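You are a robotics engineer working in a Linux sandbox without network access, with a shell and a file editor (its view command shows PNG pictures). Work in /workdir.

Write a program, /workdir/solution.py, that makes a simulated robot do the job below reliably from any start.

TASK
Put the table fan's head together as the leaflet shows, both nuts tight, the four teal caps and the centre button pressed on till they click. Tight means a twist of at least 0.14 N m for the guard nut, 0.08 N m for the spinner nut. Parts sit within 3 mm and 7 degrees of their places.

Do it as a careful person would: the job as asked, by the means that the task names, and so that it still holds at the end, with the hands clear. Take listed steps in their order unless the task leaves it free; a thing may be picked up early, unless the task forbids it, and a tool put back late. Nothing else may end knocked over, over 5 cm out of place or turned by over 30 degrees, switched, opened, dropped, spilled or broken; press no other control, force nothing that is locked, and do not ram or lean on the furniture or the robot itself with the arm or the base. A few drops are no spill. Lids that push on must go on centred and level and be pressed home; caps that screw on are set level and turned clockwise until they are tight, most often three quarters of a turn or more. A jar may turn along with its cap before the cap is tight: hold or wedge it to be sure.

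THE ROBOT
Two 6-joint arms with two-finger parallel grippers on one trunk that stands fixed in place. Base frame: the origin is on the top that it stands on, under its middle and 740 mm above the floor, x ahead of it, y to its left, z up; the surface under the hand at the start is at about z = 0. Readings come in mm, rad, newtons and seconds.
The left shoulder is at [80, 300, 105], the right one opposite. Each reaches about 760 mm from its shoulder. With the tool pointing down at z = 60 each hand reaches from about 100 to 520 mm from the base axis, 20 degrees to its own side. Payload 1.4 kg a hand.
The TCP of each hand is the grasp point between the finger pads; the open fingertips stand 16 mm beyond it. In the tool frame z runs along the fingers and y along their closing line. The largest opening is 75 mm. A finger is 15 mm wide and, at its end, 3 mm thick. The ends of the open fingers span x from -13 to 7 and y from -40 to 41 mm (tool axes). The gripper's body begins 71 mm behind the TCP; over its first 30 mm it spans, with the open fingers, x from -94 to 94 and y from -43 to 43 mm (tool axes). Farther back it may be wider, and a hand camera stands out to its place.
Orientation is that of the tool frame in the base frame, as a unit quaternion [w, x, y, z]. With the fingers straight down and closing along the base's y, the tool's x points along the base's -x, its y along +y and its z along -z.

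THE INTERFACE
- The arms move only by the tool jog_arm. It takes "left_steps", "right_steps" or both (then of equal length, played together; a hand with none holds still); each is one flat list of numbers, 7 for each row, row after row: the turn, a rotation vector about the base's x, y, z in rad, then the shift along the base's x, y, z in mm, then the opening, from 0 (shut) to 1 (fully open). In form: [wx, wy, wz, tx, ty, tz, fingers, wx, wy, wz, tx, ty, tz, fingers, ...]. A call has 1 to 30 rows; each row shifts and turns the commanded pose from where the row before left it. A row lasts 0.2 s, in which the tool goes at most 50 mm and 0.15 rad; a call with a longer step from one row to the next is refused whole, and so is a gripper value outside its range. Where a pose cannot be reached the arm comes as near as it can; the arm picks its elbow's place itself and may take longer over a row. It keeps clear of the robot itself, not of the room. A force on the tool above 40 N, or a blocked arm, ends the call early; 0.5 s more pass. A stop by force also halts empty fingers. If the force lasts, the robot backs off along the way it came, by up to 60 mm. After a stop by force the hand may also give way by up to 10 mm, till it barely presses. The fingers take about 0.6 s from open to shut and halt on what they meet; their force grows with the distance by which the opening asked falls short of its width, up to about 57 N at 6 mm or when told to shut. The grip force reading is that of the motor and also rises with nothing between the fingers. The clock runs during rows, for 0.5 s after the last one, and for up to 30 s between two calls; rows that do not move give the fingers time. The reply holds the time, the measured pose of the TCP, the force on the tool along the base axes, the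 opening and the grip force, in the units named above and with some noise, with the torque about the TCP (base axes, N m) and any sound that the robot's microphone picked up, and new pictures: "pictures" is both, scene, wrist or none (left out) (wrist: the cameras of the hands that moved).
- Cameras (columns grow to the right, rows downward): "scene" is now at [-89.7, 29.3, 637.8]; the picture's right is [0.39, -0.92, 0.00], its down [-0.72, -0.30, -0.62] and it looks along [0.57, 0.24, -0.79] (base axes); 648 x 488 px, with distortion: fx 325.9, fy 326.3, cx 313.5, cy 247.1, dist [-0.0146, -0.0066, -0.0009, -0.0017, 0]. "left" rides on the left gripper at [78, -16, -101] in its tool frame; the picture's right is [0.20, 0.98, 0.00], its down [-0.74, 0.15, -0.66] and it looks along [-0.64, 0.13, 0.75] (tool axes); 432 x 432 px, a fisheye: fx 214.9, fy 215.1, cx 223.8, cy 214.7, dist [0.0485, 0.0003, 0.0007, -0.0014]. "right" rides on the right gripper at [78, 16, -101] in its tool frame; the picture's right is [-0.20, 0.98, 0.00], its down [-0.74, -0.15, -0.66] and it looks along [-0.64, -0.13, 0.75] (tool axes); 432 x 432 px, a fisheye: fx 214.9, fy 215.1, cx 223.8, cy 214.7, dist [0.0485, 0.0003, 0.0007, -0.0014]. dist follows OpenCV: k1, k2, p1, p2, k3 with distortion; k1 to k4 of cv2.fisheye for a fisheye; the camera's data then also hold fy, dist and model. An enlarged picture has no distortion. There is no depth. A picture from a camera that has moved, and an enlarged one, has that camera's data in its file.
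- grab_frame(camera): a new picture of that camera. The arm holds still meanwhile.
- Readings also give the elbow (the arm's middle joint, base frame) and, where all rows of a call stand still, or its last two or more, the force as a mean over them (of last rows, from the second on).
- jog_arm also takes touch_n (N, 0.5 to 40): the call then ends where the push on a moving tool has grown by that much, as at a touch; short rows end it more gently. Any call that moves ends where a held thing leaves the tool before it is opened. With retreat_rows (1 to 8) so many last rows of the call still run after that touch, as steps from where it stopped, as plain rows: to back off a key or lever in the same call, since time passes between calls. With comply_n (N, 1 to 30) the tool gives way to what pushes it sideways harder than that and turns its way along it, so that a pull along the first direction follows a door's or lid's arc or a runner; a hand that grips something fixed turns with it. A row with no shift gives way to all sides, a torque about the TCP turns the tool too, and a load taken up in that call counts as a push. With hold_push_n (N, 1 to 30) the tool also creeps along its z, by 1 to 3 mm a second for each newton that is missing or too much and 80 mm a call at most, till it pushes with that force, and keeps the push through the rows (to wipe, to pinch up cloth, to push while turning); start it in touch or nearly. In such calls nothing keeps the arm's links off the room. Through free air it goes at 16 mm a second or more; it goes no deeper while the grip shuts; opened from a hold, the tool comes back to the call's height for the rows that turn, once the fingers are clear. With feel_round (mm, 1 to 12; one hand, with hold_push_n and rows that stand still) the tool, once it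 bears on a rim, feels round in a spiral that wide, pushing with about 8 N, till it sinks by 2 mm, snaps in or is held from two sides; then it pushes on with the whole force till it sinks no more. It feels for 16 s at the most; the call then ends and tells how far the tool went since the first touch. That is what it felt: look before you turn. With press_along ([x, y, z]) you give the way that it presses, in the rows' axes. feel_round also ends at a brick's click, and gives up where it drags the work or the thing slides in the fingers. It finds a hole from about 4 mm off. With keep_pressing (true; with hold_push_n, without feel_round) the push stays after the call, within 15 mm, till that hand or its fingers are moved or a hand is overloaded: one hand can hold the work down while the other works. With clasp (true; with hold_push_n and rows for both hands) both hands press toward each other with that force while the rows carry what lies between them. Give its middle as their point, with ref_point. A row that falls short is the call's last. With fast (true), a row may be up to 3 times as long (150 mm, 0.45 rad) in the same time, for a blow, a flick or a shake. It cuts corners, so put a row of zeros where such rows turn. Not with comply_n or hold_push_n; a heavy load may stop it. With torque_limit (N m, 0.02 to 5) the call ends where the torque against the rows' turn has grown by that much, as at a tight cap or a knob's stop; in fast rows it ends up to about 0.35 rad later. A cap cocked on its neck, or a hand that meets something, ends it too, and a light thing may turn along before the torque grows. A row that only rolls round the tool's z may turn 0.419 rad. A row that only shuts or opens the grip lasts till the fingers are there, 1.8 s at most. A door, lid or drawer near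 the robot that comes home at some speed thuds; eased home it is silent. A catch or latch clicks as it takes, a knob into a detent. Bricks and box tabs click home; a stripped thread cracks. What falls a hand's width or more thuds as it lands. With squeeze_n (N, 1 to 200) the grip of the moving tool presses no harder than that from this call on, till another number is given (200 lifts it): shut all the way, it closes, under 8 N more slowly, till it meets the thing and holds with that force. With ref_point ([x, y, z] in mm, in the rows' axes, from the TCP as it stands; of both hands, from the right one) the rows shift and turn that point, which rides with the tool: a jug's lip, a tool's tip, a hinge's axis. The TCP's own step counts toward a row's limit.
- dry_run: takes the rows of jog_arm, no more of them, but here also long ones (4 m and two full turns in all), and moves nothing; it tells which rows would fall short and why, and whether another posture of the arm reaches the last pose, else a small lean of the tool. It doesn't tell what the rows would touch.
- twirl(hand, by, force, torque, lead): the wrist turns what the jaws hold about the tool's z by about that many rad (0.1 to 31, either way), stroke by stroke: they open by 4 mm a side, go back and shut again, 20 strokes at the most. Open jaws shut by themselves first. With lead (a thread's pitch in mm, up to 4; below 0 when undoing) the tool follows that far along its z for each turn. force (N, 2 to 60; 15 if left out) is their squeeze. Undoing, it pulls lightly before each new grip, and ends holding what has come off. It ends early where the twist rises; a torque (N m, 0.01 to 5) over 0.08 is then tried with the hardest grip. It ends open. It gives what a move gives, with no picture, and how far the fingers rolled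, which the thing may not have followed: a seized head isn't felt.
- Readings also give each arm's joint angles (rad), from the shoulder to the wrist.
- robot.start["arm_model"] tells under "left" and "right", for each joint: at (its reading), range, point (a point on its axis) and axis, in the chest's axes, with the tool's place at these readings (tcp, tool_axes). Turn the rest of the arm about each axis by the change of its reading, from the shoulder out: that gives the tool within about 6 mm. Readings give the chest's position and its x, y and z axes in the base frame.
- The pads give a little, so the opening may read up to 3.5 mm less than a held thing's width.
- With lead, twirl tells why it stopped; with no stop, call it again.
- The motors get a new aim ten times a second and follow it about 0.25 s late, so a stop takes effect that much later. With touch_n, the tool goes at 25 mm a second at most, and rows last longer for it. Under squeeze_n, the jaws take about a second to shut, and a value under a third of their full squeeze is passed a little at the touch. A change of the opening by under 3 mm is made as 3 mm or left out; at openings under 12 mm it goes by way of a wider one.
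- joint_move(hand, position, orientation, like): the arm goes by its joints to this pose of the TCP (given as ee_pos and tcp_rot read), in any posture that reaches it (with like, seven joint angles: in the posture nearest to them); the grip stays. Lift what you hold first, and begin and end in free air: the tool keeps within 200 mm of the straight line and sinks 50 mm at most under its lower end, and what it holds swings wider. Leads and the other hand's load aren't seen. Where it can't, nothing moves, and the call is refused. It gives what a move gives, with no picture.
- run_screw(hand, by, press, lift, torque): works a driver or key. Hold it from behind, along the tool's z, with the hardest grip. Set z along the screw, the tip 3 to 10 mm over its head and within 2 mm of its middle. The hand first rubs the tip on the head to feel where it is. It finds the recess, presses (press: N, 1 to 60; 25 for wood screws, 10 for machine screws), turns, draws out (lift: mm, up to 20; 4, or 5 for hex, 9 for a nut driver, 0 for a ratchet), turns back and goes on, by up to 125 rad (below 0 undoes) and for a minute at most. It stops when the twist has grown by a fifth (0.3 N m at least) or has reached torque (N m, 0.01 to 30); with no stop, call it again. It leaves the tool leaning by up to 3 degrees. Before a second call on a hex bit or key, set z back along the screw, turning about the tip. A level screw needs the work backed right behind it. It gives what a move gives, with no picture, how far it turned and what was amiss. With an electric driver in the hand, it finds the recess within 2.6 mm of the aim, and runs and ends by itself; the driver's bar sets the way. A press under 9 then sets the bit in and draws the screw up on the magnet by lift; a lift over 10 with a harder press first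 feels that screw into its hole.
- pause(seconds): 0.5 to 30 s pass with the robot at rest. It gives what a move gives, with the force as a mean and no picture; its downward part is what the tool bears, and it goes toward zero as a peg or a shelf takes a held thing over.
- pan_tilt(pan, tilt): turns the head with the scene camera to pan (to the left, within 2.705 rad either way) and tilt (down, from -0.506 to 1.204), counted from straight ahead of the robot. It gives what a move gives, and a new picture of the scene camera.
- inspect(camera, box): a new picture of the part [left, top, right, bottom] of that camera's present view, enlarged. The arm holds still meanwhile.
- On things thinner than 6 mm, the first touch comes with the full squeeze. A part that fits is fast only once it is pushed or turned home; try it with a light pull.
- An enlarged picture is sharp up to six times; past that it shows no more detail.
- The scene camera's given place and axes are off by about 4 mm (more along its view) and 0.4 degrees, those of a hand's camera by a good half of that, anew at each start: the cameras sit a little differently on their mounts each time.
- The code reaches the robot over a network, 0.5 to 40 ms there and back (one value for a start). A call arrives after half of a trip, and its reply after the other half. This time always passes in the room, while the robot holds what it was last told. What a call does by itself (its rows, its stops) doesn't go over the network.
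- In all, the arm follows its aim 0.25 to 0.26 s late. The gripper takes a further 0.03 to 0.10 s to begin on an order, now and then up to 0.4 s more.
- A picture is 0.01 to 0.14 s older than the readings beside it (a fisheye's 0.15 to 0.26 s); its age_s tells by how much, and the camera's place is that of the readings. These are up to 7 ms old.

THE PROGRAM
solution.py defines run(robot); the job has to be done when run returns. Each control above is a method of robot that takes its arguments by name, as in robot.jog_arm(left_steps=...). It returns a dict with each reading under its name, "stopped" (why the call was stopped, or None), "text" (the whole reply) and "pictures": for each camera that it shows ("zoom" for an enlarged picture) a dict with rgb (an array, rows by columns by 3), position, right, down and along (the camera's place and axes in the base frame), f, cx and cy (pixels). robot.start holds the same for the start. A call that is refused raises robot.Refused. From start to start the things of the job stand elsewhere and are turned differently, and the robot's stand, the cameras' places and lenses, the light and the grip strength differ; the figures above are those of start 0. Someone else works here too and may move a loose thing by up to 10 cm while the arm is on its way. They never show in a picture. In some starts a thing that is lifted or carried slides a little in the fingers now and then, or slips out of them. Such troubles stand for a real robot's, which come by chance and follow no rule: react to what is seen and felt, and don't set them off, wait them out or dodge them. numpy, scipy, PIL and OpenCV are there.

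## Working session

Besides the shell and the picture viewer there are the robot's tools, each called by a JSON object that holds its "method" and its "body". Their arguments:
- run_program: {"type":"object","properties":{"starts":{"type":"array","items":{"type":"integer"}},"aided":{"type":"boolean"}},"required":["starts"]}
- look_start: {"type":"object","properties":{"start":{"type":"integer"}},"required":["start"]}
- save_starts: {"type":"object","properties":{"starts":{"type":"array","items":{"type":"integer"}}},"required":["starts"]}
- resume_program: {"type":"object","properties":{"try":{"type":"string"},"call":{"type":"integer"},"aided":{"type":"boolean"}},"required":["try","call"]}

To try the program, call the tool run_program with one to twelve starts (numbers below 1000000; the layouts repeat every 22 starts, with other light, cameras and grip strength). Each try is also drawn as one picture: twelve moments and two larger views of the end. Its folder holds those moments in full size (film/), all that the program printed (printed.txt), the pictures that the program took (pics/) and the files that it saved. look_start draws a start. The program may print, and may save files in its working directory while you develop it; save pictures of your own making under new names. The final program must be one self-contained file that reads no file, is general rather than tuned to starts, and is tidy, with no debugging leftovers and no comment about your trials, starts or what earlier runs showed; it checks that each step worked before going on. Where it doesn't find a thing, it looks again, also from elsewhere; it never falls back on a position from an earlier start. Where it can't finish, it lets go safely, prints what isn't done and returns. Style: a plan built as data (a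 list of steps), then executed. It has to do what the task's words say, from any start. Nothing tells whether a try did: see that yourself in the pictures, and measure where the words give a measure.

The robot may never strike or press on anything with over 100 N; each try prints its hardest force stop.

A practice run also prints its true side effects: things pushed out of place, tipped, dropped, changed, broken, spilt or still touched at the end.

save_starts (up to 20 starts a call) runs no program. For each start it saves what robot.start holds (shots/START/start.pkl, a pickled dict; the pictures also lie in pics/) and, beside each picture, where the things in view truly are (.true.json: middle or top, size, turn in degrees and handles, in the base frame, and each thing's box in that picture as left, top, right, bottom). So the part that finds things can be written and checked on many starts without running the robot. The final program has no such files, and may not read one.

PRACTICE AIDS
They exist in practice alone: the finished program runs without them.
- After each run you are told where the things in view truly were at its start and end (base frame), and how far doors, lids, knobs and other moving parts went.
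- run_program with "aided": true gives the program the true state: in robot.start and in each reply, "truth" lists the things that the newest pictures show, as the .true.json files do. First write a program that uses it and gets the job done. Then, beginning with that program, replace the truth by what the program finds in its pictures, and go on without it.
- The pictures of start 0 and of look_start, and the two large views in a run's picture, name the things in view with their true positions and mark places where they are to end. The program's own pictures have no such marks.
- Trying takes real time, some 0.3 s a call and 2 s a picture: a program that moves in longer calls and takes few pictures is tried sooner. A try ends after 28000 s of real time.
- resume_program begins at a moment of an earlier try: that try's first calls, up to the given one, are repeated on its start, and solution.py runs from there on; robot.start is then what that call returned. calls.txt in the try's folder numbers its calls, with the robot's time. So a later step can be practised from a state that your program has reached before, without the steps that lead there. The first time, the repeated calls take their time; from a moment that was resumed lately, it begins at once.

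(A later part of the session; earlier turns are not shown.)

```bash
cd /workdir/dev; cat g_room.py h_bench.py
```

```text
# ---------------------------------------------------------------- room for the hand

BOARD = 11.0
TIP, PAD = np.array([7.5, 0.0, 16.0]), np.array([1.5, 0.0, 13.5])
OWN_SIDE = -60.0
OTHER_SIDE = np.array([(x, OWN_SIDE - 130, 0, 130, 0, 300) for x in range(380, 800, 50)], float)
SHOULDER = np.array([(60, 300, 0, 58, 0, 150)], float)


class Part:
    """A thing and where it was last seen; once it sits on a host, it goes along with that."""

    def __init__(self, kind, local, host=None):
        self.kind, self.local, self.host, self.fallen = kind, local, host, False

    @property
    def at(self):
        return self.host.at @ self.local if self.host else self.local

    @at.setter
    def at(self, there):
        self.local, self.host = there, None

    @property
    def tipped(self):
        return tilt_of(self.at) > 10 * DEG

    @property
    def place(self):
        return self.at[:3, 3]

    @property
    def screen(self):
        return self.kind.mesh, self.at

    @property
    def ball(self):
        return carry(self.at, UP * self.kind.height / 2), math.hypot(self.kind.radius, self.kind.height / 2)

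    def rings(self):
        if self.tipped:
            points, middle = carry(self.at, self.kind.mesh.points), self.ball[0][:2]
            return np.array([(*middle, 0, np.linalg.norm(points[:, :2] - middle, axis=1).max(), 0, points[:, 2].max())])
        rings = self.kind.bulk.copy()
        feet = carry(self.at, rings[:, [0, 1, 4]])
        rings[:, 5] += feet[:, 2] - rings[:, 4]
        rings[:, [0, 1, 4]] = feet
        return rings


def lying(kind, middle, axes):
    """The pose of a thing with these axes that lies on the board under the point."""
    at = pose(middle, axes) @ pose(-UP * kind.height / 2)
    return shifted(at, (BOARD - carry(at, kind.mesh.points)[:, 2].min()) * UP)


def rings_of(parts):
    return np.vstack([part.rings() for part in parts] + [OTHER_SIDE, SHOULDER])


def clearance(points, rings, enough=30.0):
    """The least distance from the points to the rings, up to enough; it is below 0 inside them."""
    low, high = points.min(0) - enough, points.max(0) + enough
    rings = rings[(rings[:, :2] + rings[:, 3:4] > low[:2]).all(1) & (rings[:, :2] - rings[:, 3:4] < high[:2]).all(1) & (rings[:, 5] > low[2])]
    points = points[points[:, 2] < rings[:, 5].max(initial=-1e3) + enough]
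    if not len(points):
        return enough
    off = np.hypot(points[:, :1] - rings[:, 0], points[:, 1:2] - rings[:, 1])
    beside = np.maximum(np.where(rings[:, 2] > 0, rings[:, 2], -1e3) - off, off - rings[:, 3])
    above = np.maximum(rings[:, 4] - points[:, 2:], points[:, 2:] - rings[:, 5])
    return min(enough, np.where((beside > 0) & (above > 0), np.hypot(beside, above), np.maximum(beside, above)).min())


def strewn(corners, pitch):
    """Points over a quad, at most pitch apart."""
    a, b, c, d = corners
    u, v = (np.linspace(0, 1, 2 + int(max(np.linalg.norm(p), np.linalg.norm(q)) / pitch))
            for p, q in ((b - a, c - d), (d - a, c - b)))
    u, v = (grid.reshape(-1, 1) for grid in np.meshgrid(u, v))
    return (a * (1 - u) + b * u) * (1 - v) + (d * (1 - u) + c * u) * v


def skin(mesh, pitch):
    points = np.vstack([strewn(corners, pitch) for corners in mesh.points[mesh.quads]])
    return points[np.unique(np.rint(points * 2 / pitch), axis=0, return_index=True)[1]]


def block(low, high):
    (x0, y0, z0), (x1, y1, z1) = low, high
    outline = np.array([(x0, y0), (x1, y0), (x1, y1), (x0, y1)], float)
    middle = np.tile(outline.mean(0), (4, 1))
    return [np.c_[ring, np.full(4, z)] for ring, z in ((middle, z0), (outline, z0), (outline, z1), (middle, z1))]


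class HandBulk:
    """Points over the hand, in the tool's frame."""

    def __init__(self):
        camera = [carry(pose((84, -18, -110), turn([0, -42 * DEG, 0])), ring) for ring in block((-13, -14, -13), (13, 14, 13))]
        body = Mesh(block((-95, -45, -95), (10, 45, -62)), lathe([(30, -150), (30, -95)], 12, (-44, 0)),
                    lathe([(0, -215), (45, -215), (45, -150)], 12, (-44, 0)), block((-16, -22, -128), (70, 4, -108)), camera)
        self.body, self.fingers = skin(body, 14.0), skin(finger_mesh(0.02), 7.0)

    def points(self, opening):
        return np.vstack([self.body, self.fingers + np.sign(self.fingers[:, 1:2]) * [0, opening / 2, 0]])


def gripping(point, azimuth, lean, by=TIP):
    """The tool's pose with the lowest corners of its fingertips, or their pads, to both sides of the point."""
    axes = leaning(azimuth, lean)
    return pose(point - axes @ by, axes)


def stance_of(tool):
    """The azimuth and the lean of a tool."""
    azimuth = math.atan2(-tool[0, 1], tool[1, 1])
    return azimuth, math.atan2(tool[:3, 2] @ heading(azimuth), -tool[2, 2])


# ---------------------------------------------------------------- looking and moving among the parts

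FREE = 12.0
RESTING = (6, 6, 1.5, 0.01, 0.01, 0.3)
TIPPED = (8, 8, 5, 0.2, 0.2, 0.3)


class Bench:
    """The hand among the parts."""

    def __init__(self, robot):
        self.robot, self.hand, self.bulk = robot, Hand(robot), HandBulk()
        self.arm, self.parts, self.housing = self.hand.arm, [], None
        self.held, self.in_hand, self.came_from = None, None, None

    def others(self, *left_out):
        return [part for part in self.parts if part is not self.held and part not in left_out]

    def moving_points(self):
        points = self.bulk.points(max(self.hand.opening, self.hand.width))
        if self.held:
            points = np.vstack([points, carry(self.in_hand, skin(self.held.kind.mesh, 9.0))])
        return points

    def room_along(self, path, points, rings):
        """The least clearance of the tool's points, from the rings and the board, on a path of joint readings."""
        least = 30.0
        for start, end in zip(path, path[1:]):
            count = 1 + int(np.abs(end - start) @ [50, 50, 35, 20, 15, 10])
            for k in range(count + 1):
                there = carry(self.arm.true_pose(start + (end - start) * k / count), points)
                least = min(least, clearance(there, rings), there[:, 2].min() - BOARD)
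        return least

    def allowed(self, path):
        """Whether the robot agrees to the path of joint readings."""
        shares = np.arange(0, 1, 1 / np.clip(28 // len(path), 1, 4))
        stops = [start + (end - start) * share for start, end in zip(path, path[1:]) for share in shares] + [path[-1]] * 2
        poses = [self.arm.read_pose(joints) for joints in stops]
        try:
            text = self.robot.dry_run(left_steps=self.hand.flat([gap(b, a) for a, b in zip(poses, poses[1:])]))["text"]
        except self.robot.Refused:
            return False
        return "fall short" not in text

    def raised(self, tool, joints, height):
        """Joint readings with the fingertips at least that high, leaning more or drawn back where need be."""
        tip, (azimuth, lean) = carry(tool, TIP), stance_of(tool)
        if tip[2] >= height:
            return joints
        for more, back in ((0, 0), (5, 0), (10, 0), (15, 10), (10, 30), (20, 30), (10, 60), (25, 60), (15, 100)):
            point = np.r_[tip[:2], height] - back * heading(self.arm.bearing(tip))
            found = self.arm.solve(gripping(point, azimuth, lean + more * DEG), joints, 0.02)
            if found is not None:
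                return found
        return None

    def rise(self, by):
        """Lifts the empty fingers straight up."""
        hand = self.hand
        path = [self.raised(hand.at, hand.joints, hand.tip[2] + by * share) for share in (0.5, 1.0)]
        hand.drive([joints for joints in path if joints is not None], 10.0, after=0)

    def arches(self, ends, points, rings, wanted):
        """Paths up, across and down between the ends, each with how far it falls short of the wanted clearance."""
        for height in (0, 60, 90, 120, 150, 175, 200, 230):
            up, down = (self.raised(self.arm.true_pose(joints), joints, height) for joints in ends)
            if up is not None and down is not None:
                legs = zip(([ends[0], up], [up, down], [down, ends[1]]), (wanted[0], FREE, wanted[1]))
                yield max((least - self.room_along(leg, points, rings)) / max(1.5, least - 3) for leg, least in legs), [ends[0], up, down, ends[1]]

    def detours(self, ends, points, rings, wanted):
        """Paths between the ends, found by random steps from both; once in the open, they stay there."""
        trees, dice = [[([joints], least)] for joints, least in zip(ends, wanted)], np.random.default_rng(0)
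        for count in range(1200):
            tree, other = trees[count % 2], trees[1 - count % 2]
            path, least = max((tree[k] for k in dice.integers(len(tree), size=2)), key=lambda branch: branch[1])
            tool, step = self.arm.true_pose(path[-1]), dice.normal([0, 0, 1, 0, 0]) * dice.choice([0.4, 1.0]) * [30, 30, 25, 0.3, 0.1]
            azimuth, lean = stance_of(tool) + step[3:]
            joints = self.arm.solve(gripping(carry(tool, TIP) + step[:3], azimuth, np.clip(lean, 0, 65 * DEG)), path[-1], 0.02)
            if joints is not None and self.room_along([path[-1], joints], points, rings) >= least:
                path, least = path + [joints], np.clip(self.room_along([joints, joints], points, rings) - 1, least, FREE)
                tree.append((path, least))
                rest, also = other[dice.integers(len(other))]
                if min(least, also) == FREE and self.room_along([joints, rest[-1]], points, rings) >= FREE:
                    yield self.shortened((path + rest[::-1])[::1 - 2 * (count % 2)], points, rings)

    def shortened(self, path, points, rings):
        """The path without those corners that can be cut freely."""
        short = path[:1]
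        for corner, beyond in zip(path[1:], path[2:]):
            if self.room_along([short[-1], beyond], points, rings) < FREE:
                short.append(corner)
        return short + path[-1:]

    def travel(self, goal):
        """Takes the hand to the goal over, or else round, whatever stands between."""
        ends = [self.hand.here(), self.arm.solve(goal, self.arm.home, -0.2)]
        if ends[1] is None:
            raise Trouble("a pose is out of reach")
        points, rings = self.moving_points(), rings_of(self.others())
        rooms = [self.room_along([joints, joints], points, rings) for joints in ends]
        wanted = [min(FREE, room - 0.2 * abs(room) - 0.3) for room in (rooms[0], max(rooms[1], -2.0))]

        def paths():
            arches = []
            for lack, path in self.arches(ends, points, rings, wanted):
                arches.append((-lack, path))
                if lack <= 0:
                    yield path
            say('detour', [round(float(way[0]), 2) for way in arches])
            yield from itertools.islice(self.detours(ends, points, rings, wanted), 5)
            say('tight travel')
            yield from (path for merit, path in best_first(arches) if -1 < merit < 0)

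        path = next(filter(self.allowed, paths()), None)
        if path is None:
            raise Trouble("no free way for the hand")
        self.hand.trim(0.5)
        self.hand.drive(path[1:], 12.0 if len(path) > 4 else 22.0 if self.held else 35.0, after=0)
        self.hand.rest()
        self.hand.trim(0.4)

    def screens(self, part):
        """The fingers and the parts that may hide some of this one from the camera."""
        eye, found = (self.hand.at @ self.hand.mount)[:3, 3], [self.hand.fingers()]
        middle, size = part.ball
        for other in self.parts:
            centre, radius = other.ball
            share = np.clip((centre - eye) @ (middle - eye) / np.sum((middle - eye) ** 2), 0, 1)
            if other is not part and np.linalg.norm(eye + share * (middle - eye) - centre) < radius + share * size:
                found.append(other.screen)
        return found

    def sight(self, part, reach, sigma, guesses=None, level=False, view=None):
        """Fits the part, from the guessed poses, to an enlarged picture of where it is expected."""
        mesh = part.kind.mesh
        view = view or self.hand.zoom(carry(part.at, mesh.points), reach + 2)
        if view is None:
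            return Fit(part.at, np.zeros((6, 6)), 0.0, 0), None
        screens, fresh = self.screens(part), not view.edge_maps
        fit = locate(view, mesh, guesses or [part.at], reach, sigma, screens, level)
        if part.kind.wire and part.host is None:
            fit = by_wires(view, part.kind, fit, sigma, screens)
        if fresh or not part.fallen: show(view, [(mesh, fit.at)], part.kind.name, fit, screens)
        return fit, view

    def sight_lying(self, part, reach):
        """Finds a loose part within reach of where it is thought to lie; tells whether it did."""
        if part.fallen:
            return self.sight_fallen(part, max(reach, 8))
        kind, look = part.kind, LOOKS[part.kind]
        standing = not part.tipped and part.place[2] < BOARD + 20
        if not standing:
            fit, _ = self.sight(part, reach, TIPPED)
        else:
            eye, middle = (self.hand.at @ self.hand.mount)[:3, 3], part.ball[0]
            moves = [(middle - eye) * (BOARD + foot - part.place[2]) / (middle - eye)[2] for foot in look.feet]
            guesses = [at for move in moves for at in turned(shifted(part.at, move), kind, 12)]
            fit, view = self.sight(part, reach, RESTING, guesses, level=True)
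            if kind.period and view:
                fit, _ = self.sight(part, 1, RESTING, turned(fit.at, kind, 3), level=True, view=view)
        say(' lying', kind.name, f'{fit.quality:.2f}', fit.count, fit.at[:3, 3], gap(fit.at, part.at) * K6)
        if fit.quality < look.trusted or fit.count < 25:
            return False
        part.at = upright(fit.at[:3, 3], yaw_of(fit.at)) if standing else fit.at
        return True

    def sight_fallen(self, part, reach, doubt=0.0):
        """Finds a small part that may lie in any way within reach of its place; tells whether it did."""
        kind, middle, view, fits = part.kind, part.ball[0], None, []
        for tilt in (0, 25, 45, 65, 90, 115, 135, 180)[:5 if kind in (SPACER, GUARD_NUT) else None]:
            axes = [turn(heading(way) * tilt * DEG) for way in np.arange(16 if tilt % 180 else 1) * 22.5 * DEG]
            guesses = [at for rot in axes for at in turned(lying(kind, middle, rot), kind, 4)]
            fit, view = self.sight(part, reach, TIPPED, guesses, level=True, view=view)
            fits.append(fit)
        fit = max(fits, key=lambda found: found.count * (found.quality - 0.33) * (1 + 0.08 * found.at[:3, 2] @ part.at[:3, 2]))
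        say(' fallen', kind.name, [f'{tilt_of(f.at) / DEG:.0f}:{f.quality:.2f}' for f in fits], fit.count, fit.at[:3, 3])
        if view: show(view, [(kind.mesh, fit.at)], 'fallen ' + kind.name, fit, self.screens(part))
        if fit.quality < LOOKS[kind].trusted + doubt or fit.count < 25:
            return False
        at = fit.at
        if kind in (SPACER, GUARD_NUT) and at[2, 2] < 0:
            at = at @ pose(kind.height * UP, turn([math.pi, 0, 0]))
        part.at = at if tilt_of(at) > 10 * DEG else upright(at[:3, 3], yaw_of(at))
        return True


def best_first(ways):
    """Those pairs of a merit and a way that have a merit, sorted by it."""
    return sorted((way for way in ways if way[0] is not None), key=lambda way: -way[0])


def turned(at, kind, step):
    """The pose at all turns that look different, so close that the part's rim goes about step mm from one to the next."""
    count = math.ceil(kind.period * kind.radius / step) if kind.period else 1
    return [at @ upright((0, 0, 0), wrap(k / count, 1) * (kind.period or 0)) for k in range(count)]


def deepened(at, eye, shares):
    """The pose at several distances along the line of sight."""
    return [shifted(at, (at[:3, 3] - eye) * share) for share in shares]
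```

```bash
cd /workdir/dev; cat h_find.py f_hand.py
```

```text
# ---------------------------------------------------------------- finding the parts

COUNTS = {REAR_GUARD: 1, FRONT_GUARD: 1, PROPELLER: 1, GUARD_NUT: 1, BUTTON: 1, SPINNER_NUT: 1, CAP: 4, STAND: 1, SPACER: 1}
LOOKOUTS = [(490, -8), (340, -20), (200, -50), (170, -12)]
SPARE_LOOKOUTS = [(340, 2), (470, -22), (420, -35), (270, -35), (180, -70), (180, 15), (490, 3)]
CALIBRATION_STANCES = [(-110, 100, 165, 0, 25), (-10, 0, 160, 0, 35), (0, 0, 145, 40, 35), (0, 0, 145, -40, 35), (0, 0, 180, 0, 50),
                       (-45, 0, 130, 0, 18), (65, -15, 170, 15, 45), (-75, 40, 100, -30, 25), (-60, -50, 130, 35, 28)]
UNCALIBRATED = (10, 10, 10, 0.1, 0.1, 0.1)
DEPTHS = (0, -0.03, 0.03, -0.06, 0.06)


class Finder(Bench):
    """Finds the parts, and the arm's own errors."""

    def __init__(self, robot):
        super().__init__(robot)
        self.bare = np.zeros(GRID.shape[:2], bool)

    def all_of(self, kind):
        return [part for part in self.parts if part.kind is kind]

    def charts(self, lookouts):
        """A chart from each lookout (distance from the arm's base, bearing in degrees) that the hand can get to."""
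        hand = self.hand
        for distance, bearing in lookouts:
            distance = np.clip(distance, 170, 490)
            height, lean = (np.interp(distance, (170, 200, 340, 490), row) for row in ((150, 168, 168, 175), (5, 10, 10, 30)))
            hand.opening = 0.0
            try:
                self.travel(gripping(np.r_[self.arm.pivots[0, :2], height] + distance * heading(bearing * DEG), bearing * DEG, lean * DEG))
            except Trouble as trouble:
                say('lookout', distance, bearing, trouble)
                continue
            chart = Chart(hand.frame(), carry(hand.at, finger_mesh(hand.width).points).reshape(2, -1, 3))
            show(chart.view, [part.screen for part in self.parts], f'lookout {distance:.0f} {bearing:.0f}')
            yield chart

    def find_housing(self):
        for chart in self.charts([(300, -15)] + LOOKOUTS + SPARE_LOOKOUTS):
            for score, place in chart.spots(HOUSING, 3):
                part = Part(HOUSING, pose(place))
                guesses = [at for start in deepened(part.at, chart.view.eye, DEPTHS) for at in turned(start, HOUSING, 12)]
                fit, _ = self.sight(part, 40, UNCALIBRATED, guesses)
                say('housing', f'{score:.2f} {fit.quality:.2f}', place, fit.at[:3, 3], yaw_of(fit.at) / DEG)
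                if fit.quality > LOOKS[HOUSING].trusted:
                    part.at = upright(np.r_[fit.at[:2, 3], BOARD], yaw_of(fit.at))
                    self.housing, self.parts = part, [part]
                    return
        raise Trouble("the housing is not to be seen")

    def find_fingers(self):
        """Corrects the camera's mount by where the fingers show in its pictures; tells whether they did."""
        hand, mesh, sigma = self.hand, finger_mesh(self.hand.width), (3, 3, 3, 1e-5, 1e-5, 1e-5)
        tips = [carry(hand.at, [(x, side * (hand.width / 2 + 3), z) for x in (-20, 7) for z in (-20, 16)]) for side in (-1, 1)]
        both, *each = [hand.zoom(points) for points in (np.vstack(tips), *tips)]
        fit = locate(both, mesh, deepened(hand.at, both.eye, (0, -0.02, 0.02)), 6, sigma)
        fit = refine(each, mesh, fit.at, hand.at, sigma, reaches=(8, 6, 4, 3))
        for view in each: show(view, [(mesh, fit.at)], "fingers", fit)
        say('fingers', f'{fit.quality:.2f}', gap(fit.at, hand.at)[:3])
        if fit.quality > 0.35:
            hand.mount = inverse(fit.at) @ both.camera
        return fit.quality > 0.35

    def calibrate(self):
        """Learns the arm's errors from the housing, seen in several postures."""
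        hand, housing, fingers_found = self.hand, self.housing, False
        out, hand.opening = heading(self.arm.bearing(housing.place)), FULL_OPENING
        for along, beside, height, swing, lean in CALIBRATION_STANCES:
            point = housing.place + along * out + beside * np.cross(UP, out) + height * UP
            try:
                self.travel(gripping(point, self.arm.bearing(point) + swing * DEG, lean * DEG))
            except Trouble as trouble:
                say('stance', trouble)
                continue
            fingers_found = fingers_found or self.find_fingers()
            learnt = len(self.arm.sightings)
            guesses = deepened(housing.at, (hand.at @ hand.mount)[:3, 3], DEPTHS if learnt < 3 else (0,))
            fit, view = self.sight(housing, 6 if learnt >= 3 else 16 if learnt else 30, UNCALIBRATED, guesses)
            say(' cal', f'{fit.quality:.2f}', gap(fit.at, housing.at) * K6)
            if fit.quality > 0.45:
                self.arm.learn(view.joints, view.read, fit, housing.at)
        if len(self.arm.sightings) < 6 or not fingers_found:
            raise Trouble("too few pictures show the housing and the fingers clearly")
        housing.at = self.arm.anchor() @ housing.at

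    def is_taken(self, part):
        """Whether another known thing stands where this one is thought to be."""
        middle = part.ball[0][None]
        for other in self.others(part):
            if {part.kind, other.kind} not in ({BUTTON, STAND}, {SPACER, PEG}):
                rings = other.rings()
                rings = rings[rings[:, 4] < BOARD + 40] * [1, 1, 0, 1, 0, 1] + [0, 0, 0, 0, 0, 30]
                if clearance(middle, rings) < 0.6 * min(part.kind.radius, 20):
                    return True
        return False

    def recognise(self, part, chart, near=None):
        """Looks for the part in the chart, wherever no other known thing stands; tells whether it was found."""
        spots = chart.spots(part.kind)
        if near is not None:
            spots.append((0.51, np.r_[near[:2], BOARD]))
            spots.sort(key=lambda spot: np.linalg.norm(spot[1] - near) / 400 - spot[0])
        tried = 0
        for score, place in spots:
            part.at = pose(place)
            if tried < 3 and not self.is_taken(part):
                tried += 1
                say('spot', part.kind.name, f'{score:.2f}', place)
                found = self.sight_lying(part, 14 if part.fallen else 6 + 0.15 * part.kind.radius)
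                if not found and score > 0.5 and part.kind in (BUTTON, CAP, SPINNER_NUT) and not part.fallen:
                    found = self.sight_fallen(part, 14, 0.1)
                if found and not self.is_taken(part):
                    return True
        return False

    def missing(self):
        return [kind for kind, count in COUNTS.items() if len(self.all_of(kind)) < count]

    def survey(self):
        """Finds all the parts, and the bare stretches of the board."""
        for number, chart in enumerate(self.charts(LOOKOUTS + SPARE_LOOKOUTS), 1):
            self.bare |= chart.bare > 0.5
            for kind in self.missing():
                while kind in self.missing() and self.recognise(part := Part(kind, np.eye(4)), chart):
                    self.parts.append(part)
            if number >= len(LOOKOUTS) and set(self.missing()) <= {STAND}:
                return
        raise Trouble("not to be seen: " + ", ".join(kind.name for kind in self.missing() if kind is not STAND))

    def search(self, part):
        """Finds a part again that is not where it was."""
        last = part.at
        distance, bearing = np.linalg.norm((part.place - self.arm.pivots[0])[:2]), self.arm.bearing(part.place) / DEG
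        nearby = [(distance - 30, bearing), (distance - 110, bearing + 12), (distance + 30, bearing - 12)]
        for chart in self.charts(nearby + LOOKOUTS + SPARE_LOOKOUTS):
            if self.recognise(part, chart, last[:3, 3]):
                return
            part.at = last
        raise Trouble(f"the {part.kind.name} is not to be seen")


# ---------------------------------------------------------------- the hand and its camera

FULL_OPENING = 75.0
STILL = np.zeros(6)


class Trouble(Exception):
    """A move or a step has not gone as it should."""


def camera_of(picture):
    return pose(picture["position"], rotation_of([picture["right"], picture["down"], picture["along"]]))


class Hand:
    """The left hand, moved and seen in true coordinates.

    aim holds the joint angles at which the last command is expected to leave the arm; moves are steps from there.
    """

    def __init__(self, robot):
        self.robot, self.arm, self.opening = robot, Arm(robot.start), FULL_OPENING
        self.sounds = []
        self.note(robot.pause(seconds=0.5))
        self.aim = self.here()
        self.lens = robot.grab_frame(camera="left")["pictures"]["left"]
        self.mount = inverse(self.read) @ camera_of(self.lens)

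    def note(self, reply):
        w, x, y, z = reply["left_tcp_rot"]
        self.read = pose(reply["left_ee_pos"], Rotation.from_quat([x, y, z, w]).as_matrix())
        self.joints = np.array(reply["left_joint angles"])[self.arm.moving]
        self.force, self.moment = np.array(reply.get("left_mean force", reply["left_force"])), np.array(reply["left_moment"])
        self.width, self.stopped, self.reply = reply["left_gripper_width"], reply["stopped"], reply
        self.sounds += [line for line in reply["text"].splitlines() if line.startswith("heard")]

    def rest(self):
        """Waits till the arm stands still."""
        stopped = self.stopped
        for _ in range(5):
            before = self.read
            self.note(self.robot.pause(seconds=0.5))
            if np.linalg.norm(gap(self.read, before)[:3]) < 0.8:
                break
        self.stopped = stopped

    @property
    def at(self):
        return self.arm.true_pose(self.joints, self.read)

    @property
    def tip(self):
        return carry(self.at, TIP)

    def here(self):
        """The joint readings, refined by the pose reading."""
        joints = self.arm.solve(self.at, self.joints, -1.0)
        return self.joints if joints is None else joints

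    def trim(self, share=1.0):
        """Corrects the aim by where the arm has come to rest in free air."""
        self.aim = self.aim + share * (self.here() - self.aim)

    def rows(self, path, pace):
        """Rows for jog_arm along a path of joint angles, and the angles after each; the tool goes at most pace mm in a row."""
        rows, stops = [], []
        for start, end in zip(path, path[1:]):
            count = 1
            while np.abs(end - start).max() > 1e-6:
                joints = [start + (end - start) * k / count for k in range(count + 1)]
                poses = [self.arm.read_pose(angles) for angles in joints]
                steps = np.array([gap(b, a) for a, b in zip(poses, poses[1:])])
                excess = max(np.linalg.norm(steps[:, :3], axis=1).max() / pace, np.linalg.norm(steps[:, 3:], axis=1).max() / 0.145)
                if excess <= 1:
                    rows, stops = rows + list(steps), stops + joints[1:]
                    break
                count = max(count + 1, int(count * excess))
        return rows, stops

    def flat(self, rows):
        return [float(value) for row in rows for value in (*row[3:], *row[:3], self.opening / FULL_OPENING)]

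    def drive(self, path, pace=20.0, before=0, after=1, **options):
        """Commands a path of joint angles, with so many still rows before and after it."""
        low, high = self.arm.limits.T
        rows, stops = self.rows([self.aim, *(np.clip(joints, low + 0.01, high - 0.01) for joints in path)], pace)
        stops = [self.aim] * before + stops + [stops[-1] if stops else self.aim] * after
        rows = [STILL] * before + rows + [STILL] * after
        for first in range(0, len(rows), 30):
            self.note(self.robot.jog_arm(left_steps=self.flat(rows[first:first + 30]), **options))
            self.aim = self.here() if self.stopped else stops[:first + 30][-1]
            if self.stopped and "torque" in self.stopped:
                break
            if self.stopped:
                raise Trouble(f"the arm was stopped: {self.stopped.split(';')[0]}")

    def chain(self, poses):
        """The joint angles that lead from here through the poses, as nearly as the arm gets to them."""
        path = [self.joints]
        for goal in poses:
            joints, off = self.arm.nearest(goal, path[-1])
            if off > 8:
                raise Trouble("a pose is out of reach")
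            path.append(joints)
        return path[1:]

    def follow(self, poses, pace=20.0, pushes=None, **options):
        """Goes through the poses; at each it pushes down with its one of the pushes (N)."""
        path = self.chain(poses)
        if pushes is not None:
            path = [joints + self.arm.strain(joints, TIP, -push * UP) for joints, push in zip(path, pushes)]
        self.drive(path, pace, **options)

    def glide(self, goal, pace=20.0, **options):
        """Moves along a straight line."""
        self.follow(between(self.at, goal), pace, **options)

    def settle(self, goal, across=0.6, upright=1.2, tries=7):
        """Creeps to the goal, in free air, till the readings are that near to it."""
        for _ in range(tries):
            miss = gap(goal, self.at)
            if math.hypot(*miss[:2]) < across and abs(miss[2]) < upright and np.linalg.norm(miss[3:]) < DEG:
                break
            self.trim(0.9)
            self.glide(goal, np.clip(np.linalg.norm(miss[:3]) / 6, 0.5, 6.0))

    def sink(self, goal, push):
        """Creeps straight down till the tool is at the goal; where it bears on something before that, it pushes down (N)."""
        self.trim()
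        height = self.at[2, 3] - goal[2, 3]
        for left in np.arange(height - 2.5, -6.0, -2.5):
            self.follow([shifted(goal, left * UP)], 0.7)
            if self.at[2, 3] < goal[2, 3] + 0.3:
                return
            if self.force[2] > 2.0:
                break
        self.follow([shifted(goal, (self.at[2, 3] - goal[2, 3] - 0.5) * UP)], 2.0, [push], after=2)

    def ease(self):
        """Takes any push off."""
        self.drive([self.here()], 10.0)

    def set_fingers(self, opening, **options):
        self.opening = min(opening, FULL_OPENING)
        self.drive([], **options)

    def has_clicked(self):
        return any("snap" in sound or "click" in sound for sound in self.sounds)

    def view_of(self, picture):
        view = View(picture, self.at @ self.mount)
        view.joints, view.read = self.joints, self.read
        return view

    def frame(self):
        return self.view_of(self.robot.grab_frame(camera="left")["pictures"]["left"])

    def zoom(self, points, border=4.0):
        """An enlarged view of the points and a border (mm) around them, or None if they are out of sight."""
        wide = View(self.lens, self.at @ self.mount)
        pixels = wide.pixels(points)
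        pixels = pixels[wide.shows(pixels)]
        if len(pixels) < 0.3 * len(points):
            return None
        middle = (pixels.min(0) + pixels.max(0)) / 2
        half = max(np.ptp(pixels, axis=0).max() / 2 + border * wide.scale(np.mean(points, 0)), 30)
        box = np.clip(np.r_[middle - half, middle + half], 0, np.tile(wide.size - 1, 2))
        return self.view_of(self.robot.inspect(camera="left", box=[float(edge) for edge in box])["pictures"]["zoom"])

    def fingers(self):
        return finger_mesh(self.width), self.at


def between(start, goal, length=12.0, angle=0.1):
    """Poses along the straight line from start (left out) to goal."""
    step = gap(goal, start)
    count = math.ceil(max(np.linalg.norm(step[:3]) / length, np.linalg.norm(step[3:]) / angle, 1e-6))
    return [nudged(start, step * k / count) for k in range(1, count + 1)]
```

```bash
cd /workdir; cat dev/x_debug.py dev/dv.py dev/full.py; ls runs/051_start67; cat runs/051_start67/calls.txt | sed -n '715,752p' | cut -c1-200
```

```text
import os, pickle, time, sys, types, glob, traceback, builtins
np.set_printoptions(formatter={'float': lambda v: f'{v:.2f}'}, linewidth=200)
K6 = np.array([1, 1, 1, 1 / DEG, 1 / DEG, 1 / DEG])
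SHOWN = [0]; LOG = open('log.txt', 'w', buffering=1); T0 = time.time(); CURRENT = []
def say(*a): builtins.print(f'[{SHOWN[0]}]', *a, file=LOG)
def print(*a): builtins.print(f'[{SHOWN[0]}]', *a); say('!!', *a)
def show(view, items, name, fit=None, screens=()):
    os.makedirs('dbg', exist_ok=True); SHOWN[0] += 1
    names = {id(k.mesh): k.name for k in globals().values() if isinstance(k, Kind)}
    ref = lambda items: [(names.get(id(m), 2 * m.points[:, 1].__abs__().min()), a) for m, a in items]
    pickle.dump(dict(jpg=cv2.imencode('.jpg', view.rgb, [1, 97])[1], camera=view.camera, focal=view.focal, middle=view.middle, fisheye=view.fisheye,
                     name=name + (f' q{fit.quality:.2f} n{fit.count}' if fit else ''), items=ref(items), screens=ref(screens), truth=CURRENT[:]), open(f'dbg/{SHOWN[0]:03d}.pkl', 'wb'))
class Counter:
    def __init__(s, robot, n=0): s.r, s.n, s.start, s.Refused = robot, n, robot.start, robot.Refused
    def __getattr__(s, k):
        f = getattr(s.r, k)
        def g(**kw):
            s.n += 1; r = f(**kw)
            if k in ('inspect', 'grab_frame'): CURRENT[:] = r.get('truth') or []
            if k in ('jog_arm', 'pause'):
                extra = [l[:110] for l in r['text'].split('\n') if l[:4] not in ('left', 'righ', 'ches', 'head', '') and l[:2] != 't:']
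                if extra: say('   >>', extra)
            return r
        return g
def _module():
    m = types.ModuleType(__name__); m.__dict__.update(globals()); sys.modules[__name__] = m
class _P(pickle.Pickler):
    def persistent_id(s, o):
        if isinstance(o, Kind): return ('kind', o.name)
        if isinstance(o, Counter): return ('robot', '')
        if isinstance(o, HandBulk): return ('bulk', '')
class _U(pickle.Unpickler):
    def find_class(s, m, n):
        return globals()[n] if m in ('<run_path>', '__main__') else super().find_class(m, n)
    def persistent_load(s, p):
        return s.robot if p[0] == 'robot' else HandBulk() if p[0] == 'bulk' else {k.name: k for k in globals().values() if isinstance(k, Kind)}[p[1]]
def begin(b, name):
    b.hand.reply = dict(t=b.hand.reply['t'], left_gripper_force=0); os.makedirs('ck', exist_ok=True)
    _module(); _P(open(f'ck/{b.robot.n}.pkl', 'wb')).dump((b, b.robot.n, name)); say('==', name, 'call', b.robot.n, f't{b.hand.reply["t"]:.0f} wall{time.time() - T0:.0f} cpu{time.process_time():.0f}')
def restore(robot, run, call):
    _module(); u = _U(open(f'/workdir/runs/{run}/ck/{call}.pkl', 'rb')); u.robot = Counter(robot)
    b, u.robot.n, name = u.load()
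    for p in b.parts: p.fallen = getattr(p, 'fallen', False)
    b.arm.limits[2, 0] = 0.3; b.came_from = getattr(b, 'came_from', b.held and b.held.at)
    return b, name
def state(b, tag=''):
    h = b.hand; az, ln = stance_of(h.at)
    say(f'{tag} t{h.reply["t"]:.0f} tip', carry(h.at, TIP), f'az{az / DEG:.1f} lean{ln / DEG:.1f} w{h.width} g{h.reply["left_gripper_force"]}', 'F', h.force, 'M', h.moment)
_run = run
def run(robot):
    try: _run(Counter(robot))
    except Exception: print(traceback.format_exc()[-700:])
    say('== end', f'wall{time.time() - T0:.0f} cpu{time.process_time():.0f}')
def resume(robot, name, call, last=None):
    b, step = restore(robot, name, call)
    steps = preparation(b); names = [s[0] for s in steps]
    if step in names:
        if execute(b, steps[names.index(step):]): return
        step = None
    if not b.all_of(FRONT_GUARD):
        cage = b.all_of(CAGE)[0]; cage.kind = REAR_GUARD; b.parts.append(Part(FRONT_GUARD, np.eye(4))); steps = assembly(b); b.parts.pop(); cage.kind = CAGE
    else: steps = assembly(b)
    names = [s[0] for s in steps]
    print(execute(b, steps[names.index(step) if step else 0:names.index(last) + 1 if last else None]))
    if not last: execute(b, [("withdraw", b.withdraw)])
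# usage: dv.py run cols scale numbers...   (a-b ranges allowed; run:number for others)
exec(open('/workdir/dev/tools.py').read())
KN={k.name:k for k in list(globals().values()) if isinstance(k,Kind)}
def rv(run,n):
    d=pickle.load(open(f'/workdir/runs/{run}/dbg/{n:03d}.pkl','rb'))
    v=View(dict(rgb=cv2.imdecode(d['jpg'],1),f=d['focal'][0],fy=d['focal'][1],cx=d['middle'][0],cy=d['middle'][1],model='fisheye' if d['fisheye'] else '',dist=d['fisheye']),d['camera'])
    un=lambda L:[(KN[m].mesh if isinstance(m,str) else finger_mesh(m),a) for m,a in L]
    v.name=f'{run[4:]} {n} '+d['name']; v.items=un(d['items']); v.screens=un(d['screens']); return v
if __name__=='__main__':
    run,cols,k=sys.argv[1],int(sys.argv[2]),float(sys.argv[3]); ims=[]
    for a in sys.argv[4:]:
        if ':' in a: run,a=a.split(':')
        a=[int(x) for x in a.split('-')]
        for n in range(a[0],a[-1]+1):
            v=rv(run,n); ims.append(draw(v,v.items,k*432/max(v.size),v.screens))
    sheet(ims,cols)
exec(open('/workdir/dev/tools.py').read())
_load('g_room','g_spot','h_bench','h_find','i_grip','j_fit','n_plan')
_src=open('/workdir/dev/x_debug.py').read()
exec(_src[_src.index('class _U'):_src.index('def begin')])
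K6 = np.array([1, 1, 1, 1 / DEG, 1 / DEG, 1 / DEG])
say=print
def show(*a,**k): pass
class FakeRobot:
    class Refused(Exception): pass
    def dry_run(s,**k): return dict(text='')
def ck(run,c):
    u=_U(open(f'/workdir/runs/{run}/ck/{c}.pkl','rb')); u.robot=FakeRobot()
    b=u.load()[0]
    for p in b.parts: p.fallen=getattr(p,'fallen',False)
    return b
calls.txt
ck
dbg
film
film.png
log.txt
pics
printed.txt
solution.py
715 1042.9 s inspect
716 1043.1 s inspect
717 1046.5 s jog_arm
718 1049.6 s jog_arm
719 1051.5 s jog_arm
720 1053.2 s jog_arm
721 1054.9 s jog_arm
722 1057.1 s jog_arm
723 1058.0 s jog_arm
724 1059.1 s jog_arm
725 1060.4 s jog_arm
726 1060.4 s inspect
727 1062.5 s jog_arm
728 1064.4 s jog_arm
729 1066.3 s jog_arm
730 1068.2 s jog_arm
731 1069.7 s jog_arm
732 1071.6 s jog_arm
733 1073.5 s jog_arm
734 1073.5 s inspect
735 1074.7 s jog_arm
736 1076.2 s jog_arm
737 1077.8 s jog_arm
738 1079.1 s jog_arm
739 1080.4 s jog_arm
740 1081.7 s jog_arm
741 1083.2 s jog_arm
742 1084.3 s jog_arm
743 1087.4 s jog_arm
744 1089.3 s jog_arm
745 1091.0 s jog_arm
746 1092.7 s jog_arm
747 1094.6 s jog_arm
748 1096.3 s jog_arm
749 1100.2 s jog_arm
750 1101.2 s jog_arm
751 1103.3 s jog_arm
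752 1104.3 s pause
```

```bash
cd /workdir; python dev/dv.py 051_start67 3 1.0 216-221
```

```text
(no output)
```

View /workdir/pics/m.png

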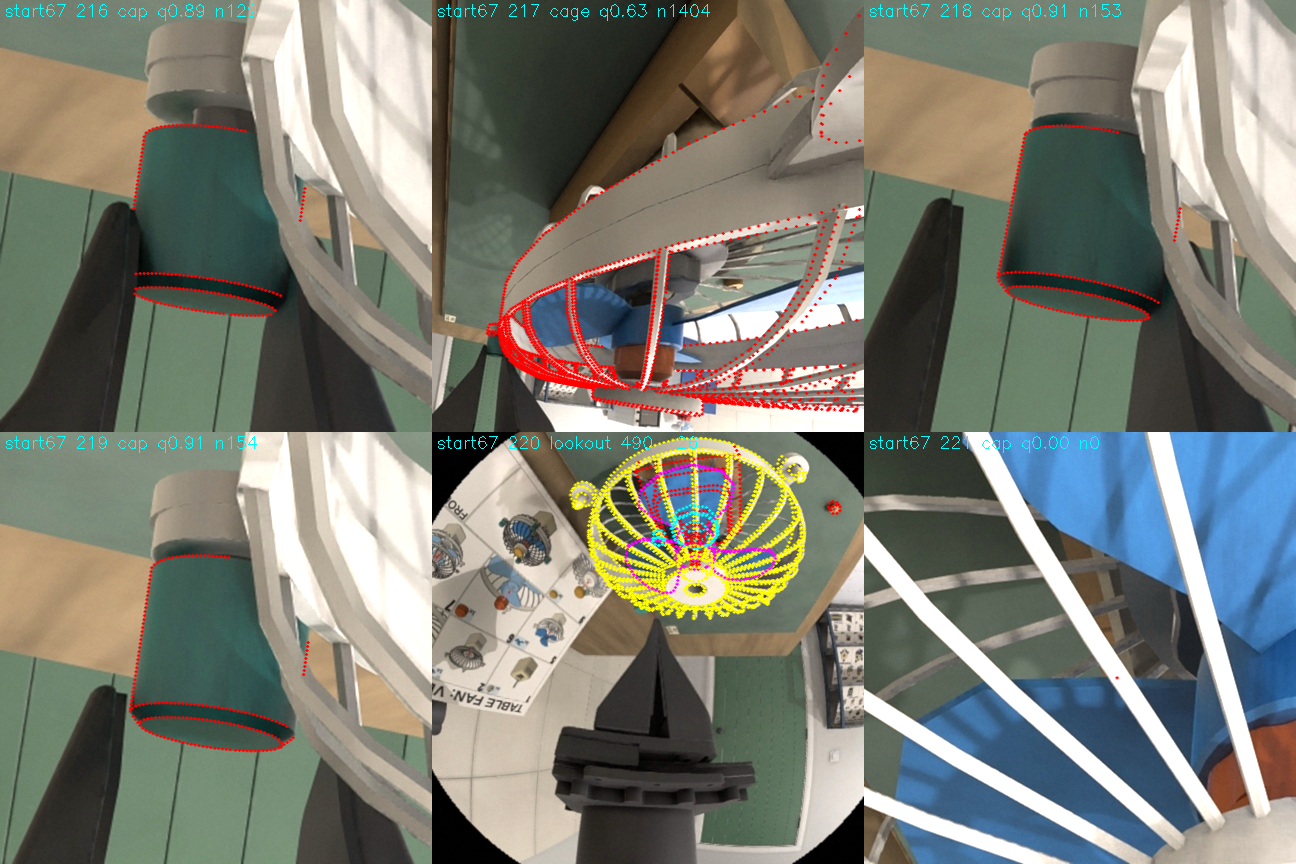

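```bash
cd /workdir; grep -n '^\[21[789]\]' runs/051_start67/log.txt | cut -c1-260 | tail -45; cat dev/e_arm.py
```

```text
375:[217]    >> ['stops so far: 1', 'stopped in row 6 (left hand): the arm was blocked (hand on something outside); the commanded pose is now the m']
376:[217]    >> ['stops so far: 1']
377:[217]    >> ['stops so far: 1']
378:[217]    >> ['stops so far: 1']
379:[218]  anew 0.91 [-1.68 -2.07 6.80]
380:[218]    >> ['stops so far: 1']
381:[218]    >> ['stops so far: 1']
382:[218]    >> ['stops so far: 1']
383:[218]    >> ['stops so far: 1']
384:[218]    >> ['stops so far: 1']
385:[218]    >> ['stops so far: 1']
386:[218]    >> ['stops so far: 1']
387:[219]  anew 0.91 [0.33 1.05 11.17]
388:[219]    >> ['stops so far: 1']
389:[219]    >> ['stops so far: 1']
390:[219]    >> ['stops so far: 1']
391:[219]    >> ['stops so far: 1']
392:[219]    >> ['stops so far: 1']
393:[219]    >> ['stops so far: 1']
394:[219]    >> ['stops so far: 1']
395:[219]    >> ['stops so far: 1']
396:[219]  anew [-0.07 0.28 14.71] t1084 tip [569.28 38.63 125.72] az9.5 lean45.7 w0.0 g14.9 F [-0.21 0.06 -0.13] M [-0.02 0.00 0.02]
397:[219]    >> ['stops so far: 1']
398:[219]  push 7.0 t1087 tip [566.37 40.82 122.67] az9.7 lean45.2 w0.0 g14.6 F [-0.30 0.18 6.73] M [0.02 -0.05 0.00]
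399:[219]    >> ['stops so far: 1']
400:[219]  push 9.0 t1089 tip [566.59 40.75 120.65] az9.7 lean45.4 w0.0 g14.8 F [-0.88 0.51 8.67] M [0.00 -0.04 0.02]
401:[219]    >> ['stops so far: 1']
402:[219]  push 11.0 t1091 tip [566.35 41.27 119.15] az9.7 lean45.3 w0.0 g14.9 F [-0.49 0.39 11.18] M [0.03 -0.08 0.03]
403:[219]    >> ['stops so far: 1']
404:[219]  push 13.0 t1093 tip [565.29 43.23 114.08] az9.9 lean45.0 w0.0 g14.6 F [-0.13 0.91 13.41] M [0.09 0.06 0.01]
405:[219]    >> ['stops so far: 1']
406:[219]  push 15.0 t1095 tip [566.05 43.71 112.76] az9.8 lean45.3 w0.0 g14.9 F [0.16 -0.06 15.72] M [0.12 0.06 0.07]
407:[219]    >> ['stops so far: 1']
408:[219]  push 17.0 t1096 tip [565.53 43.53 110.36] az9.7 lean45.3 w0.0 g14.5 F [0.54 -0.04 18.39] M [0.09 0.07 0.07]
409:[219]    >> ['stops so far: 1']
410:[219]    >> ['stops so far: 1']
411:[219]    >> ['stops so far: 1']
412:[219] !! press cap 1 on: the cap does not click
413:[219] == press cap 1 on call 751 t1103 wall2448 cpu100
414:[219]    >> ['stops so far: 1']
415:[219]    >> ['stops so far: 1']
416:[219]    >> ['stops so far: 1']
417:[219]    >> ['stops so far: 1']
418:[219]    >> ['stops so far: 1']
419:[219]    >> ['stops so far: 1']


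# ---------------------------------------------------------------- the arm

class Arm:
    """The left arm's kinematics as read and as they truly are.

    fix holds what the readings miss: the joints' offsets, their sag under gravity, and the seats of the base and the hand.
    """

    SPREAD = np.r_[[0.05] * 6, [1e-6, 0.003, 0.003, 0.02, 0.02, 1e-6], 40, 40, 25, 0.02, 0.02, 0.15, [3] * 3, [0.008] * 3]
    LINK_MASSES = (0, 1.47, 0.98, 0.47, 0.4, 0.8)
    STIFFNESS = np.array([75, 75, 68, 9.6, 9.6, 9.6])
    ELBOW_STRETCHED, RESERVE = 0.3, np.array([0, 0, 0.25, 0, 0, 0])

    def __init__(self, start):
        model = start["arm_model"]["left"]
        chest = pose(start["chest position"], rotation_of(start["chest axes"]))
        self.moving = [k for k, (low, high) in enumerate(model["range"]) if high > low]
        self.home, self.limits = np.array(model["at"])[self.moving], np.array(model["range"])[self.moving]
        self.limits[2, 0] = self.ELBOW_STRETCHED
        self.pivots = carry(chest, np.array(model["point"])[self.moving])
        self.axes = np.array(model["axis"])[self.moving] @ chest[:3, :3].T
        self.axes /= np.linalg.norm(self.axes, axis=1, keepdims=True)
        self.tool = chest @ pose(model["tcp"], rotation_of(model["tool_axes"]))
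        self.twists = np.zeros((6, 4, 4))
        for twist, axis, pivot in zip(self.twists, self.axes, self.pivots):
            twist[:3, :3], twist[:3, 3] = skew(axis), np.cross(pivot, axis)
        self.twists_twice = self.twists @ self.twists
        p = self.pivots
        self.mass_centres = np.array([p[0], (p[1] + p[2]) / 2, (p[2] + p[3]) / 2, (p[3] + p[4]) / 2,
                                      p[5] + 20 * self.axes[5], p[5] - 45 * self.axes[5]])
        self.fix, self.base_seat, self.hand_seat, self.sightings = np.zeros(24), np.eye(4), np.eye(4), []

    def links(self, joints):
        """How each link has moved from its home, and the joints' axes and pivots."""
        angle = (joints - self.home)[:, None, None]
        links = np.eye(4) + np.sin(angle) * self.twists + (1 - np.cos(angle)) * self.twists_twice
        for k in range(1, 6):
            links[k] = links[k - 1] @ links[k]
        turns = links[:, :3, :3]
        return links, (turns @ self.axes[..., None])[..., 0], (turns @ self.pivots[..., None])[..., 0] + links[:, :3, 3]

    def read_pose(self, joints):
        return self.links(joints)[0][5] @ self.tool

    def loads(self, joints):
        """The torque of gravity about each joint, in N m."""
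        links, axes, pivots = self.links(joints)
        centres = (links[:, :3, :3] @ self.mass_centres[..., None])[..., 0] + links[:, :3, 3]
        weights = 9.81e-3 * np.array(self.LINK_MASSES)
        levers = np.cumsum((weights[:, None] * centres)[::-1], 0)[::-1] - np.cumsum(weights[::-1])[::-1, None] * pivots
        return axes[:, 1] * levers[:, 0] - axes[:, 0] * levers[:, 1]

    def bend(self, joints):
        return self.fix[:6] + self.fix[6:12] * self.loads(joints)

    def true_pose(self, joints, read=None):
        """Where the tool truly is; read is its pose reading, which is finer than the joints' own."""
        bent = self.read_pose(joints + self.bend(joints))
        if read is not None:
            bent = bent @ inverse(self.read_pose(joints)) @ read
        return self.base_seat @ bent @ self.hand_seat

    def nearest(self, goal, joints):
        """The joint readings near the given ones that truly put the tool nearest to the goal, and how far off it stays."""
        aim = inverse(self.base_seat) @ goal @ inverse(self.hand_seat)
        low, high = self.limits.T
        bend, lever = self.bend(joints), np.array([1, 1, 1, 200, 200, 200])
        for attempt in range(30):
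            links, axes, pivots = self.links(joints + bend)
            here = links[5] @ self.tool
            miss = gap(aim, here) * lever
            if miss @ miss < 4e-4:
                break
            slope = np.c_[np.cross(axes, here[:3, 3] - pivots), axes] * lever
            pull = slope @ miss
            slope[(joints <= low) & (pull < 0) | (joints >= high) & (pull > 0)] = 0
            step = np.linalg.solve(slope @ slope.T + (1 + 0.02 * miss @ miss) * np.eye(6), slope @ miss)
            joints, before = np.clip(joints + step * min(1, 0.5 / max(np.abs(step).max(), 1e-9)), low, high), joints
            if attempt > 3 and np.abs(joints - before).max() < 1e-4 * math.sqrt(miss @ miss):
                break
        return joints + bend - self.bend(joints), math.sqrt(miss @ miss)

    def solve(self, goal, joints, margin=0.0):
        """The joint readings near the given ones that truly put the tool at the goal, with the margin to spare, or None."""
        joints, off = self.nearest(goal, joints)
        return joints if off < 0.1 and self.room(joints) >= margin else None

    def strain(self, joints, point, force):
        """How far the joints' aims must lie beyond them for the tool to push with the force (N) at its point."""
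        links, axes, pivots = self.links(joints)
        return np.cross(axes, (carry(links[5] @ self.tool, point) - pivots) / 1000) @ force / self.STIFFNESS

    def room(self, joints):
        return min((joints - self.limits[:, 0] - self.RESERVE).min(), (self.limits[:, 1] - joints).min())

    def bearing(self, point):
        return math.atan2(point[1] - self.pivots[0, 1], point[0] - self.pivots[0, 0])

    def learn(self, joints, read, fit, known, axes=range(6)):
        """Refines fix by the sighting of a thing whose pose is known in the given ones of its six axes."""
        axes = list(axes)
        spread = np.linalg.inv(fit.information + np.diag([1e-3] * 3 + [10.0] * 3)) + np.diag([0.5] * 3 + [0.002] * 3) ** 2
        weight = np.linalg.inv(np.linalg.cholesky(spread[np.ix_(axes, axes)])) @ np.eye(6)[axes]
        self.sightings.append((joints, read, inverse(self.true_pose(joints, read)) @ fit.at, known, weight))
        for _ in range(3):
            normal, pull = np.diag(self.SPREAD ** -2.0), -self.fix / self.SPREAD ** 2
            for joints, read, seen, known, weight in self.sightings:
                tool = self.true_pose(joints, read)
                thing = tool @ seen
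                _, axes, pivots = self.links(joints + self.bend(joints))
                axes, pivots = axes @ self.base_seat[:3, :3].T, carry(self.base_seat, pivots)
                by_joint = np.c_[np.cross(axes, thing[:3, 3] - pivots), axes].T
                by_base = seat_slope(np.eye(3), thing[:3, 3] - self.base_seat[:3, 3])
                by_hand = seat_slope(tool[:3, :3], thing[:3, 3] - tool[:3, 3])
                slope = weight @ np.c_[by_joint, by_joint * self.loads(joints), by_base, by_hand]
                miss = weight @ gap(known, thing)
                trust = 1 / (1 + miss @ miss / 25) if len(self.sightings) > 6 else 1.0
                normal, pull = normal + trust * slope.T @ slope, pull + trust * slope.T @ miss
            self.fix = self.fix + np.linalg.solve(normal, pull)
            self.base_seat, self.hand_seat = nudged(np.eye(4), self.fix[12:18]), nudged(np.eye(4), self.fix[18:])

    def anchor(self):
        """Moves the true frame so that the arm's base stands in it as it is read; gives that move."""
        move = inverse(upright(self.base_seat[:3, 3] * [1, 1, 0], yaw_of(self.base_seat)))
        self.base_seat = move @ self.base_seat
        return move


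def seat_slope(axes, lever):
    """How a pose at the end of the lever follows small shifts and turns along the axes."""
    return np.block([[axes, -skew(lever) @ axes], [np.zeros((3, 3)), axes]])
```

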